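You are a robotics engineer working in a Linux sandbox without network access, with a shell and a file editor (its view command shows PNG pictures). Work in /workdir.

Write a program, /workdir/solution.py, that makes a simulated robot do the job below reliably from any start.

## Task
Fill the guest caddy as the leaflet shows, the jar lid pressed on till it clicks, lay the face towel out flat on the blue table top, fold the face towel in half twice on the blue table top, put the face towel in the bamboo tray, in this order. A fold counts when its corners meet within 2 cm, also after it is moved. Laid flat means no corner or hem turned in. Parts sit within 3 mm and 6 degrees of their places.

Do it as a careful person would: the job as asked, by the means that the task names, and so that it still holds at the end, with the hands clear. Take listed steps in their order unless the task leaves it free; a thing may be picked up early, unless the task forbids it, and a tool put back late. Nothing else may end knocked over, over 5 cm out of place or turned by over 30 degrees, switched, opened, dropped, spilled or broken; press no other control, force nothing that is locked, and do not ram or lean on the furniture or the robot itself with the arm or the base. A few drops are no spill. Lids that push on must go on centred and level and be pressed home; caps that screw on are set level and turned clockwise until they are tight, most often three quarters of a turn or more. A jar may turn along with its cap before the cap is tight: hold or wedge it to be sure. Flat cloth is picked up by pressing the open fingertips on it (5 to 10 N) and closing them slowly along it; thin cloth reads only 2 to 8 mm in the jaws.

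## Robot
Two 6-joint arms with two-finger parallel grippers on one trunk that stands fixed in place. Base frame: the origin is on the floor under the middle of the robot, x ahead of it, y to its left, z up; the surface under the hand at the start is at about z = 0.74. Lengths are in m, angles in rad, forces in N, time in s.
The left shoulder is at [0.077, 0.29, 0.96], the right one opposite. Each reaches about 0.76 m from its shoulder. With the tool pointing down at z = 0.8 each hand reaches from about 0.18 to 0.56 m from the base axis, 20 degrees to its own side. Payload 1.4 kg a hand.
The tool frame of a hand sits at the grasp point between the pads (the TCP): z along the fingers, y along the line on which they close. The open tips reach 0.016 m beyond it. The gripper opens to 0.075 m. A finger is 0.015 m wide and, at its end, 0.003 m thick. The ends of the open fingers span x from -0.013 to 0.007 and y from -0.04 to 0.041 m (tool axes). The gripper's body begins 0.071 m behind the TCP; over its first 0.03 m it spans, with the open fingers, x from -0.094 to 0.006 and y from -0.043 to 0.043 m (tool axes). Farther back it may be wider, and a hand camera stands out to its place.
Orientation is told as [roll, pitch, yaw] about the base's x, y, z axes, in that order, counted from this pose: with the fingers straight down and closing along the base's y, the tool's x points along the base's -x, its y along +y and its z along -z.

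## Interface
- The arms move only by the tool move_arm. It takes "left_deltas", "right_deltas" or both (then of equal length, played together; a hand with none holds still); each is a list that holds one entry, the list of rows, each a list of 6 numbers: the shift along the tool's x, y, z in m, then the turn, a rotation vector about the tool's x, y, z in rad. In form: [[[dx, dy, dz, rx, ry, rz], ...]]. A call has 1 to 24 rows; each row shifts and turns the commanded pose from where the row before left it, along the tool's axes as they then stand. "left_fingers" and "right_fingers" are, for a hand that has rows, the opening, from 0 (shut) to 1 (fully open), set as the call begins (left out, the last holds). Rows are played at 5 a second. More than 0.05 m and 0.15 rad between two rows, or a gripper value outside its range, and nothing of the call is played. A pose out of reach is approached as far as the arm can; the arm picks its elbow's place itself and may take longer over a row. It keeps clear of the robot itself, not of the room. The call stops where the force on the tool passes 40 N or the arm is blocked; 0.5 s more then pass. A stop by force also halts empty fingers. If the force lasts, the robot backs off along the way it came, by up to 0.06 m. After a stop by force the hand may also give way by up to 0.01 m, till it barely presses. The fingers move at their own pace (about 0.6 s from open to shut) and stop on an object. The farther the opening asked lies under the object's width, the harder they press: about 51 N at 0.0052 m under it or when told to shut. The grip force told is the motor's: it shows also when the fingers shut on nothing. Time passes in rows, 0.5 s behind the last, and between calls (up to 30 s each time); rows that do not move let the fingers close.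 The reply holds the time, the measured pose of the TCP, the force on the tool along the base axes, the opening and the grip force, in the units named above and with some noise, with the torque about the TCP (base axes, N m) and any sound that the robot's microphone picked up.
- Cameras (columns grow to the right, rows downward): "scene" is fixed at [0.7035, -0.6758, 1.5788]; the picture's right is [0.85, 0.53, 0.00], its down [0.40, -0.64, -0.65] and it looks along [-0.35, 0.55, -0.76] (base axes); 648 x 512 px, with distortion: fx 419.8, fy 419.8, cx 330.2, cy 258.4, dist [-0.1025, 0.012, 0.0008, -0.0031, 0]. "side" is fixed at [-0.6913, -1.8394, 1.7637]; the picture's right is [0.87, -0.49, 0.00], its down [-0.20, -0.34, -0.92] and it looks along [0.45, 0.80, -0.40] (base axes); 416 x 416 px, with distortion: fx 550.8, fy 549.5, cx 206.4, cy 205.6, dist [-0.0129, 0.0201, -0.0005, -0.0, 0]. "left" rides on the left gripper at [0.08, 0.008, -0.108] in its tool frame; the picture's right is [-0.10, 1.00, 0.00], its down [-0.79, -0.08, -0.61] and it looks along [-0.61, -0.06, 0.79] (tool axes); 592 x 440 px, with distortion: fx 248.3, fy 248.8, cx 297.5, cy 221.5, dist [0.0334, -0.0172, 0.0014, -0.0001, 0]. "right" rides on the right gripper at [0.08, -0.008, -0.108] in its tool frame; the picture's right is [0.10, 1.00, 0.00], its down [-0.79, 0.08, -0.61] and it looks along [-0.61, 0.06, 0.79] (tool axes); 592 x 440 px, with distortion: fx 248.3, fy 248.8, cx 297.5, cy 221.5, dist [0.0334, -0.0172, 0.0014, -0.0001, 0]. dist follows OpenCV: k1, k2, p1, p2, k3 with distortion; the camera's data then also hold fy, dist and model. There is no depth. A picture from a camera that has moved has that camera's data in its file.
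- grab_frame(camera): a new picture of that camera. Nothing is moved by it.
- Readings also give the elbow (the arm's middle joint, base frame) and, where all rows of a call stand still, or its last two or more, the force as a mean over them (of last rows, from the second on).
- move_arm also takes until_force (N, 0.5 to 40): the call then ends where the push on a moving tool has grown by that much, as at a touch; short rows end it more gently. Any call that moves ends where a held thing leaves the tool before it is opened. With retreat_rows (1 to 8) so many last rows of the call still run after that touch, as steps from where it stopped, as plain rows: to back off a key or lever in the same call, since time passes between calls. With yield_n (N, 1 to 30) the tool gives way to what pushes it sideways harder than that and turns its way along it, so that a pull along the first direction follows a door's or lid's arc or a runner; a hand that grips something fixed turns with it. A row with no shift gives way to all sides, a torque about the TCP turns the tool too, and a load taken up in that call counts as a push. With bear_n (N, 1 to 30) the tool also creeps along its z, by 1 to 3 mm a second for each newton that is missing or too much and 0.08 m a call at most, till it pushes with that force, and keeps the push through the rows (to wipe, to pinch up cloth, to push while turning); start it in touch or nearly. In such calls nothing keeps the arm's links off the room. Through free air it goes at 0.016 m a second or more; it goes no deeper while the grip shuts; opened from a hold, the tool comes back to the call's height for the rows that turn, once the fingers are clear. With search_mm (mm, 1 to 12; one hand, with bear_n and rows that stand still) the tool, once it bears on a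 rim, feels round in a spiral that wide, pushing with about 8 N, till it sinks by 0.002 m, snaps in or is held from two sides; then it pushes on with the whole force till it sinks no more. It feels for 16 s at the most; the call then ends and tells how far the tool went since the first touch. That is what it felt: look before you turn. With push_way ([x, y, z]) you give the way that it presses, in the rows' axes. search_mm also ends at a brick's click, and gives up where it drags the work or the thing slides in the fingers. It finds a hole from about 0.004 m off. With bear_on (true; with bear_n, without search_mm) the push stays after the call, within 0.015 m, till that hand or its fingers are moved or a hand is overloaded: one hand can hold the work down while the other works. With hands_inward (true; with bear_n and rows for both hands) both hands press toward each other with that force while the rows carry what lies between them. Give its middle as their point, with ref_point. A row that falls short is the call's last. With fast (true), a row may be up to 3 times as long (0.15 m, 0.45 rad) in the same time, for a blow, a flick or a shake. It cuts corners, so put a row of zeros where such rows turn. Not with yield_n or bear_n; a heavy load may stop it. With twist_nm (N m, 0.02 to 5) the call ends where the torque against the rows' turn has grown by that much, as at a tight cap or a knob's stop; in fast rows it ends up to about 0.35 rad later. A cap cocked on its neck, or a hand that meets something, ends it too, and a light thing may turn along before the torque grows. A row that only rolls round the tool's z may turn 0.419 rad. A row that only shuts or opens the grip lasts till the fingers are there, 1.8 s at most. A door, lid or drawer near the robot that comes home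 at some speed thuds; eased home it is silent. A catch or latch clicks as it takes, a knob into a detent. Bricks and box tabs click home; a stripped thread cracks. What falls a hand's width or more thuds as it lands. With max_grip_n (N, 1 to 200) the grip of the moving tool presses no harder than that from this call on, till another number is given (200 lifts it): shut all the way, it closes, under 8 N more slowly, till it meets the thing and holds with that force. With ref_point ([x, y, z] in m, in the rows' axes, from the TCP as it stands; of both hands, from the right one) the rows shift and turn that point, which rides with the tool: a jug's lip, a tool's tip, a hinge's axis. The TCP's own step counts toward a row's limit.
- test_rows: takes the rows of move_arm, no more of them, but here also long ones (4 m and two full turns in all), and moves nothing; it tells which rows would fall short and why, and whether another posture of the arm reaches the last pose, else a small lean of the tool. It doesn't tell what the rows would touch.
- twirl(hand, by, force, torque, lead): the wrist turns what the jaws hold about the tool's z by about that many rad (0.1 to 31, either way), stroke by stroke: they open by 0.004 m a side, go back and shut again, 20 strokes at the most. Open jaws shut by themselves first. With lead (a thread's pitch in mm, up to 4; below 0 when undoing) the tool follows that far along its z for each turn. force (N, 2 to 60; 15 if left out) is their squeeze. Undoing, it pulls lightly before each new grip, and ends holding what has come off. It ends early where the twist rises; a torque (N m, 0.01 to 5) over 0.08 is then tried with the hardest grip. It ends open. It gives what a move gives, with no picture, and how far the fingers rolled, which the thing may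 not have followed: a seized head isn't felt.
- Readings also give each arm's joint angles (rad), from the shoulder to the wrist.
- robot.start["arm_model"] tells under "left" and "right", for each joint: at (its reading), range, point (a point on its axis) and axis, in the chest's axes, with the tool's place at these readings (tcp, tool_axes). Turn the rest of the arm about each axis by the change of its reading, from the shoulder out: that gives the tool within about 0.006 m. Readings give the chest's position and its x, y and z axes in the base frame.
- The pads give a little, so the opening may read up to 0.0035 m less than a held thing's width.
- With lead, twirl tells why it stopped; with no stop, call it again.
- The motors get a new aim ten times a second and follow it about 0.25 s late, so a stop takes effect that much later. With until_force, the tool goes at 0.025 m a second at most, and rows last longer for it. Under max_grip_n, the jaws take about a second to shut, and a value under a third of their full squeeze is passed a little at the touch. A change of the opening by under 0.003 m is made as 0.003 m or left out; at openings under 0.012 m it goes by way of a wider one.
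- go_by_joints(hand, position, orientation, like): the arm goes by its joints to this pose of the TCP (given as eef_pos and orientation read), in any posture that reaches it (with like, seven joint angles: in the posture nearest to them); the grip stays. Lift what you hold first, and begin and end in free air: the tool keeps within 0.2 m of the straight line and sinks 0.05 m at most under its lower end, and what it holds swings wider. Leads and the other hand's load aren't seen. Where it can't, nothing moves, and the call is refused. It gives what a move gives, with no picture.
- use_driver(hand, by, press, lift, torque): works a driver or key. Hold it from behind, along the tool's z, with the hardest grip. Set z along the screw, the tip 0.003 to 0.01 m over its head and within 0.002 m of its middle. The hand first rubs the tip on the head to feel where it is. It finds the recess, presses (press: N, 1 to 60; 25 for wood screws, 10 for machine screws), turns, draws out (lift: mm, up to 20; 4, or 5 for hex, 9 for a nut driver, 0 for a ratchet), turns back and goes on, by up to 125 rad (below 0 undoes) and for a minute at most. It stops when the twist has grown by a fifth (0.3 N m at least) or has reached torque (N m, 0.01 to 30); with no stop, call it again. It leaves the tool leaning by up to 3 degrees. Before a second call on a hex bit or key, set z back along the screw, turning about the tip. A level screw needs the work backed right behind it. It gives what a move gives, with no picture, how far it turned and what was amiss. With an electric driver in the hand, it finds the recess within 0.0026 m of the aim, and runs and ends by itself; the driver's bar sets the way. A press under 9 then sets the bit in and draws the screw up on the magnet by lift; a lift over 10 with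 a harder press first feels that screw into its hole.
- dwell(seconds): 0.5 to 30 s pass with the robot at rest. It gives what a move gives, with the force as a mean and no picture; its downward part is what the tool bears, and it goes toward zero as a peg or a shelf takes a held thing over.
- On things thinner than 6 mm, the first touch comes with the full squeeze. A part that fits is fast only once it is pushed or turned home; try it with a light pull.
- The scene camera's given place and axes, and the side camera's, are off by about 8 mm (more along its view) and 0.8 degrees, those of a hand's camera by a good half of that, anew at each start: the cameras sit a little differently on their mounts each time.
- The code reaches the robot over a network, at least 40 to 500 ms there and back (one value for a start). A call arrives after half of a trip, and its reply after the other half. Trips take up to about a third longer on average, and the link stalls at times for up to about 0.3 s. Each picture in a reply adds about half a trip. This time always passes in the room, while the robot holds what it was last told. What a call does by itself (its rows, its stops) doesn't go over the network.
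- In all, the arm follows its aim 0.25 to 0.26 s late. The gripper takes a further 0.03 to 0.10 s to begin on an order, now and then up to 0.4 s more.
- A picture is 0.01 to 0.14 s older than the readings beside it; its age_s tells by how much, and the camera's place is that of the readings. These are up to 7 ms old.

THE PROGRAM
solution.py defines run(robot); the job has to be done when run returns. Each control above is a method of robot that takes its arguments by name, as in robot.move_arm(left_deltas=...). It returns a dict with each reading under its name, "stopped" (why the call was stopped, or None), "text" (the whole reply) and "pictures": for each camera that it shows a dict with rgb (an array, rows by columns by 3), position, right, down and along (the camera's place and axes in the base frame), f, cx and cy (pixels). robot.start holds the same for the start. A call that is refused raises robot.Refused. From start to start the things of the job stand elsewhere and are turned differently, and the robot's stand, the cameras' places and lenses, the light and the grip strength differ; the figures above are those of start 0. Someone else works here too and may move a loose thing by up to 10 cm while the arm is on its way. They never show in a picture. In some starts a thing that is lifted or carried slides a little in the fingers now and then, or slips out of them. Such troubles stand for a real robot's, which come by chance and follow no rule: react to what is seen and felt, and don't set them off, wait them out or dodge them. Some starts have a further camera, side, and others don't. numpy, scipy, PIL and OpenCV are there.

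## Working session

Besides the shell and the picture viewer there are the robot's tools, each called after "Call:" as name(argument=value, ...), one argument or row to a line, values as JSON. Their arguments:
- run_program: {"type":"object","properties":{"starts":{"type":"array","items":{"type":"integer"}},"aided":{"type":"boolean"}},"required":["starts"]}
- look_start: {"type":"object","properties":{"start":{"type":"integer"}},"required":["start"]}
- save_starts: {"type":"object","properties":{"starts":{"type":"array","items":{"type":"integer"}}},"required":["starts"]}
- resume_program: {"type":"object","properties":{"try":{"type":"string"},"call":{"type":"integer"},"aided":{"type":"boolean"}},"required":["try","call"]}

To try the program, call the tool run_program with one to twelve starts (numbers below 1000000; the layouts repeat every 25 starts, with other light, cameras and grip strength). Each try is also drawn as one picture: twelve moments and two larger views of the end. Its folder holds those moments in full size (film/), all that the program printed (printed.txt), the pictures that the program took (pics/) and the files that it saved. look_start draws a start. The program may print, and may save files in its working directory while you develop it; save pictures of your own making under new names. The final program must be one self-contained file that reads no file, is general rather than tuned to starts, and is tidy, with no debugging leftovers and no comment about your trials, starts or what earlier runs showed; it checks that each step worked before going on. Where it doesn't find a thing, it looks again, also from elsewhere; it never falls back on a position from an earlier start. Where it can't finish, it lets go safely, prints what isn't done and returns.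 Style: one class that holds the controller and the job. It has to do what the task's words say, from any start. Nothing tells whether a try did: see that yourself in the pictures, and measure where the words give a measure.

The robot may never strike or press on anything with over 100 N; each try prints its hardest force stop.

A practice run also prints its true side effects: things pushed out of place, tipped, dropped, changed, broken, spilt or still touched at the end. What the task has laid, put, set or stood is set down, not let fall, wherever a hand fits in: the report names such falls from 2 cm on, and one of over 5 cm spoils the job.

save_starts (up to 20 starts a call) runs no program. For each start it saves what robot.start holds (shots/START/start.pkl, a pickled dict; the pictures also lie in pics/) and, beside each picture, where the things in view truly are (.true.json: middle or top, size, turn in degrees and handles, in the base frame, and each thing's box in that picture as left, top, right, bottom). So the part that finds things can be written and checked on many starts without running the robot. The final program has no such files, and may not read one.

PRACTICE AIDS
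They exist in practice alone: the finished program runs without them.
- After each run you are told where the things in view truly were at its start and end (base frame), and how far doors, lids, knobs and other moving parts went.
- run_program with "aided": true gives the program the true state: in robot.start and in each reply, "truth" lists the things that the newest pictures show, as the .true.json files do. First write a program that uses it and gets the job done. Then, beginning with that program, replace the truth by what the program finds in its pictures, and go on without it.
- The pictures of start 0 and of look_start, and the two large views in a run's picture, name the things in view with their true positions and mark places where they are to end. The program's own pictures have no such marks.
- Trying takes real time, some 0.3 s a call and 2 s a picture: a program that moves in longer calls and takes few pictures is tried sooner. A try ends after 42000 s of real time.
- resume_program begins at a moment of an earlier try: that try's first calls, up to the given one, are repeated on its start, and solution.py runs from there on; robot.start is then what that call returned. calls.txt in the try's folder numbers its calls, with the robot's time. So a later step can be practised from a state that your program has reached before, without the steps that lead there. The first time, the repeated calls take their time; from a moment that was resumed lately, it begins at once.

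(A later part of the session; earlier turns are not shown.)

```bash
cd /workdir/dev; grep -E 'see_towel|LAY|lay\.(p1|end)|STEP|TROUBLE |near' ../runs/081_start813/log.txt | grep -v ' look ' | sed 's/, /,/g; s/near \[.*wide [0-9]*//' | cut -c1-190 | head -90
```

```text
[134 205] see_towel neat [] seen 1.00 area 0.0290 [[382,-17],[385,-147],[534,-202],[608,-31]] sides [129,159,187,227] missing [10,13,18,17] misfit 30 rag [28,61,41] hems [0.4,1.9,2.4]
[134 205] LAY {'left': ([405,-24],[-0.22,0.0,0.0],[0.01,0.0]),'right': ([504,-193],[-0.27,0.0,0.0],[-1.56,0.0])}
[142 223] lay.p1 [[578,-12,743],[526,-152,743],[513,-193,760],[413,-26,778]] open 0.31  [3.5,3.5] [[402,-24,755],[504,-192,755]]
[149 242] lay.end [[584,45,743],[559,-227,743],[297,-254,743],[288,38,749]] open 1.0  [30.4,30.4] []
[159 267] see_towel neat [] seen 1.00 area 0.0840 [[290,35],[294,-257],[584,-247],[580,43]] sides [292,291,290,290] missing [1,6,21,6] misfit 15 rag [6,30,12] hems [0.0,0.0,1.8]
[159 267] LAY {'left': ([302,25],[-1.57,0.0,0.0],[-1.59,0.0]),'right': ([309,-240],[1.63,0.0,0.0],[1.59,0.0])}
[171 292] lay.p1 [[562,55,743],[556,-226,743],[312,-242,767],[300,35,763]] open 0.95  [3.8,3.2] [[300,22,760],[313,-242,760]]
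[177 309] lay.end [[547,61,743],[559,-234,743],[302,-239,744],[298,49,746]] open 0.96  [29.7,30.1] []
[187 331] see_towel neat [] seen 1.00 area 0.0787 [[302,48],[305,-242],[580,-233],[567,60]] sides [290,275,293,266] missing [1,5,5,3] misfit 4 rag [8,7,6] hems [0.0,0.1,0.3]
[187 331] LAY {'left': ([551,49],[0.14,0.45,0.0],[0.01,0.0]),'right': ([563,-220],[1.6,0.0,0.0],[1.59,0.0])}
[197 353] lay.p1 [[547,33,761],[559,-217,751],[317,-245,744],[298,51,744]] open 0.89  [4.9,5.3] [[560,37,766],[562,-223,756]]
[204 371] lay.end [[335,35,749],[370,-229,748],[603,-195,743],[529,92,748]] open 0.82  [29.4,30.4] []
[211 384] see_towel neat [] seen 1.00 area 0.0685 [[318,40],[360,-252],[602,-195],[532,86]] sides [295,249,290,219] missing [4,3,7,2] misfit 14 rag [16,7,5] hems [0.0,0.4,0.8]
[211 384] LAY {'left': ([329,35],[-1.1,0.0,0.0],[-1.59,0.0]),'right': ([368,-240],[1.93,0.0,0.0],[1.59,0.0])}
[222 405] lay.p1 [[337,18,775],[367,-231,756],[594,-191,743],[509,94,748]] open 0.76  [6.6,4.2] [[329,30,760],[364,-224,759]]
[228 424] lay.end [[363,27,749],[395,-250,745],[608,-213,743],[568,80,748]] open 0.82  [29.7,30.1] []
[238 445] see_towel neat [] seen 1.00 area 0.0682 [[345,41],[370,-248],[608,-211],[567,80]] sides [291,241,294,225] missing [3,2,5,3] misfit 8 rag [13,8,7] hems [0.0,0.2,1.2]
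[238 445] LAY {'left': ([361,36],[-1.67,0.0,0.0],[-1.59,0.0]),'right': ([378,-236],[1.61,0.0,0.0],[1.59,0.0])}
[246 466] lay.p1 [[355,17,759],[386,-250,746],[598,-220,743],[565,74,747]] open 0.8  [7.0,4.2] [[353,27,759],[373,-234,758]]
[252 484] lay.end [[368,47,749],[384,-245,751],[608,-236,743],[592,61,748]] open 0.88  [29.7,30.1] []
[262 506] see_towel neat [] seen 1.00 area 0.0741 [[341,43],[350,-244],[607,-234],[593,57]] sides [288,258,292,252] missing [4,1,5,1] misfit 6 rag [5,7,4] hems [0.0,0.0,0.6]
[262 506] LAY {'left': ([349,34],[-1.45,0.0,0.0],[-1.59,0.0]),'right': ([360,-230],[1.59,0.0,0.0],[1.59,0.0])}
[281 539] lay.p1 [[355,45,750],[361,-245,773],[578,-248,743],[583,49,748]] open 0.83  [74.5,8.4] [[359,-228,760]]
[287 561] lay.end [[524,-94,756],[332,-224,767],[517,-183,743],[713,-234,752]] open 0.57  [29.7,30.4] []
[294 576] see_towel neat [] seen 1.00 area 0.0491 [[295,-229],[611,-321],[732,-186],[498,-103]] sides [330,181,248,239] missing [35,7,46,4] misfit 33 rag  hems [0.6,1.0,1.8]
[294 576] LAY {'left': ([514,-112],[-0.25,0.6,0.0],[-1.59,0.0]),'right': ([694,-233],[0.64,0.7,0.0],[-0.01,0.0])}
[306 602] lay.p1 [[519,-114,773],[340,-220,769],[523,-184,743],[696,-229,782]] open 0.54  [3.8,2.4] [[515,-113,760],[712,-225,772]]
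[313 622] lay.end [[299,53,762],[550,59,743],[551,-238,744],[255,-207,745]] open 0.88  [29.7,29.7] []
[323 642] see_towel neat [] seen 1.00 area 0.0739 [[317,32],[251,-211],[557,-239],[555,57]] sides [252,308,296,240] missing [13,8,11,10] misfit 20 rag [10,11,9] hems [0.0,0.0,0.6]
[323 642] LAY {'left': ([535,41],[0.11,0.3,0.0],[0.01,0.0]),'right': ([536,-221],[1.49,0.0,0.0],[1.59,0.0])}
[345 685] lay.p1 [[293,52,757],[546,35,753],[560,-229,748],[263,-213,745]] open 0.86  [5.3,74.5] [[532,33,754]]
[352 706] lay.end [[551,43,752],[309,36,768],[581,107,747],[513,-68,743]] open 0.42  [30.1,30.1] []
[359 719] see_towel neat [] seen 1.00 area 0.0332  hems [0.1,1.6]
[359 719] LAY {'left': ([331,19],[-0.91,0.0,0.0],[-1.59,0.0]),'right': ([577,-79],[0.96,0.45,0.0],[-0.01,0.0])}
[368 736] lay.p1 [[550,32,752],[314,29,756],[578,102,749],[527,-68,743]] open 0.38  [4.6,7.3] [[333,22,762],[580,-80,753]]
[375 756] lay.end [[567,-80,748],[364,70,743],[538,-155,747],[393,-177,743]] open 0.48  [30.1,30.1] []
[385 778] see_towel neat [] seen 1.00 area 0.0389 [[371,64],[365,-262],[489,-221],[563,-82]] sides [326,131,157,241] missing [4,18,10,1] misfit 20 rag [33,12,3] hems [0.8,1.3,2.6]
[385 778] LAY {'left': ([548,-83],[-0.58,0.6,0.0],[0.01,0.0]),'right': ([364,-225],[-0.59,0.0,0.0],[1.59,0.0])}
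[396 800] lay.p1 [[548,-94,765],[380,64,743],[533,-171,743],[392,-186,743]] open 0.44  [3.2,8.0] [[549,-92,756],[369,-224,760]]
[403 821] lay.end [[338,28,764],[540,-28,750],[360,-54,761],[445,-227,752]] open 0.41  [30.1,29.7] []
[410 834] see_towel neat [] seen 1.00 area 0.0322 [[313,21],[337,-209],[396,-284],[498,-36]] sides [232,95,268,193] missing [6,7,26,3] misfit 25 rag [23,40,14] hems [1.0,2.7,2.7]
[410 834] LAY {'left': ([526,-41],[-0.38,0.45,0.0],[0.01,0.0]),'right': ([431,-222],[1.86,0.0,0.0],[1.59,0.0])}
[420 854] lay.p1 [[343,30,764],[528,-41,755],[364,-53,760],[433,-232,761]] open 0.38  [4.2,4.2] [[531,-42,760],[430,-220,759]]
[427 873] lay.end [[305,-82,743],[246,24,757],[336,-115,743],[297,-247,761]] open 0.35  [29.7,30.1] []
[438 898] see_towel neat [] seen 1.00 area 0.0276 [[284,19],[345,-263],[441,-193],[406,-11]] sides [288,118,186,126] missing [1,13,8,8] misfit 44 rag [43,16,17] hems [2.3]
[438 898] STEP tug (0.36,0.075)
[447 914] tug.p1 [[304,-82,743],[248,26,757],[334,-114,743],[293,-244,752]] open 0.33  [74.9,7.3] [[354,-197,759]]
[448 919] STEP down 
[453 932] down.end [[497,-150,743],[466,35,746],[450,-182,743],[307,-184,747]] open 0.42  [42.0,41.6] []
[454 932] tug.end [[497,-150,743],[466,35,746],[450,-182,743],[307,-184,747]] open 0.42  [42.0,41.6] []
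[463 952] see_towel neat [] seen 1.00 area 0.0340 [[455,44],[310,-258],[480,-241],[541,-101]] sides [335,171,153,168] missing [15,28,11,9] misfit 31 rag [41,16,37] hems [0.8,2.7,2.9]
[463 952] LAY {'left': ([463,16],[-1.07,0.15,0.0],[0.01,0.0]),'right': ([328,-194],[0.32,0.0,0.0],[1.59,0.0])}
[474 972] lay.p1 [[496,-151,743],[462,29,752],[450,-183,743],[308,-200,775]] open 0.4  [3.8,2.4] [[461,15,759],[321,-196,758]]
[481 991] lay.end [[353,-31,743],[287,50,753],[422,-15,743],[319,-243,743]] open 0.36  [29.7,30.4] []
[491 1012] see_towel neat [] seen 1.00 area 0.0297  hems [1.4,2.5,3.4]
[491 1012] LAY {'left': ([476,-22],[-1.94,0.3,0.0],[-1.59,0.0]),'right': ([337,-232],[-0.19,0.0,0.0],[1.59,0.0])}
[504 1037] lay.p1 [[356,-30,743],[301,53,748],[425,-16,743],[327,-231,756]] open 0.34  [4.9,4.2] [[468,-34,756],[332,-232,758]]
[510 1055] lay.end [[624,-195,743],[543,62,743],[433,37,748],[373,-242,768]] open 0.8  [30.1,29.7] []
[520 1076] see_towel neat [] seen 1.00 area 0.0667 [[369,55],[364,-242],[623,-191],[569,86]] sides [297,264,282,202] missing [3,1,3,23] misfit 17 rag [15,6,42] hems [0.1,0.5,1.1]
[520 1076] LAY {'left': ([378,39],[-1.47,0.0,0.0],[-1.59,0.0]),'right': ([375,-230],[1.8,0.0,0.0],[1.59,0.0])}
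[528 1092] lay.p1 [[610,-201,743],[538,70,743],[421,38,749],[369,-243,765]] open 0.78  [3.8,3.8] [[372,39,756],[364,-226,759]]
[534 1110] lay.end [[574,-196,743],[494,71,743],[381,34,749],[315,-251,762]] open 0.81  [29.7,29.7] []
[544 1132] see_towel neat [] seen 1.00 area 0.0676 [[319,46],[311,-246],[574,-193],[513,94]] sides [292,268,294,200] missing [3,6,5,18] misfit 12 rag [31,6,25] hems [0.3,1.0,1.5]
[544 1132] LAY {'left': ([488,72],[-0.99,0.15,0.0],[-1.59,0.0]),'right': ([555,-184],[1.74,0.0,0.0],[1.59,0.0])}
[554 1152] lay.p1 [[560,-193,757],[492,61,758],[389,37,748],[324,-249,762]] open 0.78  [4.6,2.4] [[489,69,757],[561,-191,756]]
[555 1157] TROUBLE lay stopped in row 15 (right hand): the held thing left the tool; the commanded pose is now the measured one
[556 1157] lay.end [[521,-109,827],[502,30,1041],[437,71,793],[567,32,752]] open 0.18  [4.6,0.0] []
[556 1157] STEP down 
[560 1165] down.end [[512,-226,743],[513,-270,751],[454,-197,743],[576,-41,743]] open 0.31  [41.6,42.3] []
[568 1182] see_towel neat [] seen 1.00 area 0.0262 [[509,-16],[457,-271],[615,-230],[584,-5]] sides [260,163,227,76] missing [8,49,13,13] misfit 29 rag  hems [1.6,2.7,2.8]
[568 1182] LAY {'left': ([507,-65],[-0.82,0.45,0.0],[-1.59,0.0]),'right': ([521,-253],[0.63,0.0,0.0],[-0.01,0.0])}
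[592 1230] lay.p1 [[517,-226,756],[499,-260,766],[464,-209,743],[582,-40,744]] open 0.31  [74.9,4.6] [[521,-228,761]]
[599 1253] lay.end [[519,-260,743],[322,-194,746],[536,-242,743],[673,-136,743]] open 0.51  [30.4,29.7] [[323,12,791]]
[606 1269] see_towel neat [] seen 1.00 area 0.0441 [[314,-191],[552,-333],[690,-113],[617,-83]] sides [277,260,79,321] missing [12,14,2,3] misfit 17 rag [30,8,28] hems [0.9,1.2,2.4]
[606 1269] STEP tug (0.05,)
[616 1290] tug.p1 [[517,-262,743],[325,-196,758],[536,-242,743],[672,-136,743]] open 0.52  [74.9,4.6] [[353,-187,757]]
[617 1292] STEP down 
[621 1297] down.end [[387,-210,743],[295,67,743],[424,-132,743],[611,-121,743]] open 0.59  [42.0,41.6] []
[622 1297] tug.end [[387,-210,743],[295,67,743],[424,-132,743],[611,-121,743]] open 0.59  [42.0,41.6] []
[629 1309] see_towel neat [] seen 1.00 area 0.0516  hems [0.0,0.3,3.9]
[629 1309] LAY {'left': ([312,56],[-1.34,0.0,0.0],[-1.59,0.0]),'right': ([395,-192],[1.94,0.0,0.0],[1.59,0.0])}
[641 1333] lay.p1 [[408,-201,758],[306,56,768],[419,-133,743],[598,-128,743]] open 0.54  [4.2,3.8] [[307,49,754],[404,-188,759]]
[648 1352] lay.end [[288,-234,743],[300,52,746],[549,21,743],[570,-261,743]] open 0.97  [30.1,29.7] []
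[659 1376] see_towel neat [] seen 1.00 area 0.0822 [[306,54],[288,-231],[575,-259],[588,34]] sides [285,288,294,283] missing [2,2,9,17] misfit 13 rag [10,8,17] hems [0.0,0.1,0.5]
[659 1376] LAY {'left': ([558,23],[0.18,0.45,0.0],[0.01,0.0]),'right': ([556,-243],[1.48,0.0,0.0],[1.59,0.0])}
[671 1400] lay.p1 [[304,-249,743],[306,45,747],[581,9,748],[566,-257,759]] open 0.92  [3.5,3.5] [[562,7,751],[568,-242,759]]
[678 1419] lay.end [[578,-202,743],[516,88,743],[310,43,782],[346,-235,760]] open 0.87  [29.4,29.4] []
[685 1433] see_towel neat [] seen 1.00 area 0.0738 [[275,47],[324,-244],[581,-197],[519,84]] sides [295,261,288,246] missing [7,2,6,4] misfit 8 rag [13,8,7] hems [0.0,0.7,1.5]
[685 1433] LAY {'left': ([504,71],[-1.39,0.15,0.0],[-1.59,0.0]),'right': ([561,-188],[1.72,0.0,0.0],[1.59,0.0])}
[697 1454] lay.p1 [[569,-200,759],[510,75,753],[330,56,764],[368,-231,759]] open 0.79  [3.2,2.8] [[510,65,755],[572,-190,763]]
```

```bash
cd /workdir/dev; cat > lks.sh <<'EOF'
#!/bin/bash
# lks.sh RUN START [from] [count]: top views of the looks
n=$(grep -E '\] see_towel' /workdir/runs/$1_start$2/log.txt | sed -E 's/^\[([0-9]+) .*/\1/' | awk -v a=${3:-0} '$1>=a' | head -${4:-24} | sed "s/^/$1_$2:/")
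python t_top.py 0.2 ${5:-5} $n
EOF
chmod +x lks.sh; ./lks.sh 081 813 0 20
```

```text
(no output)
```

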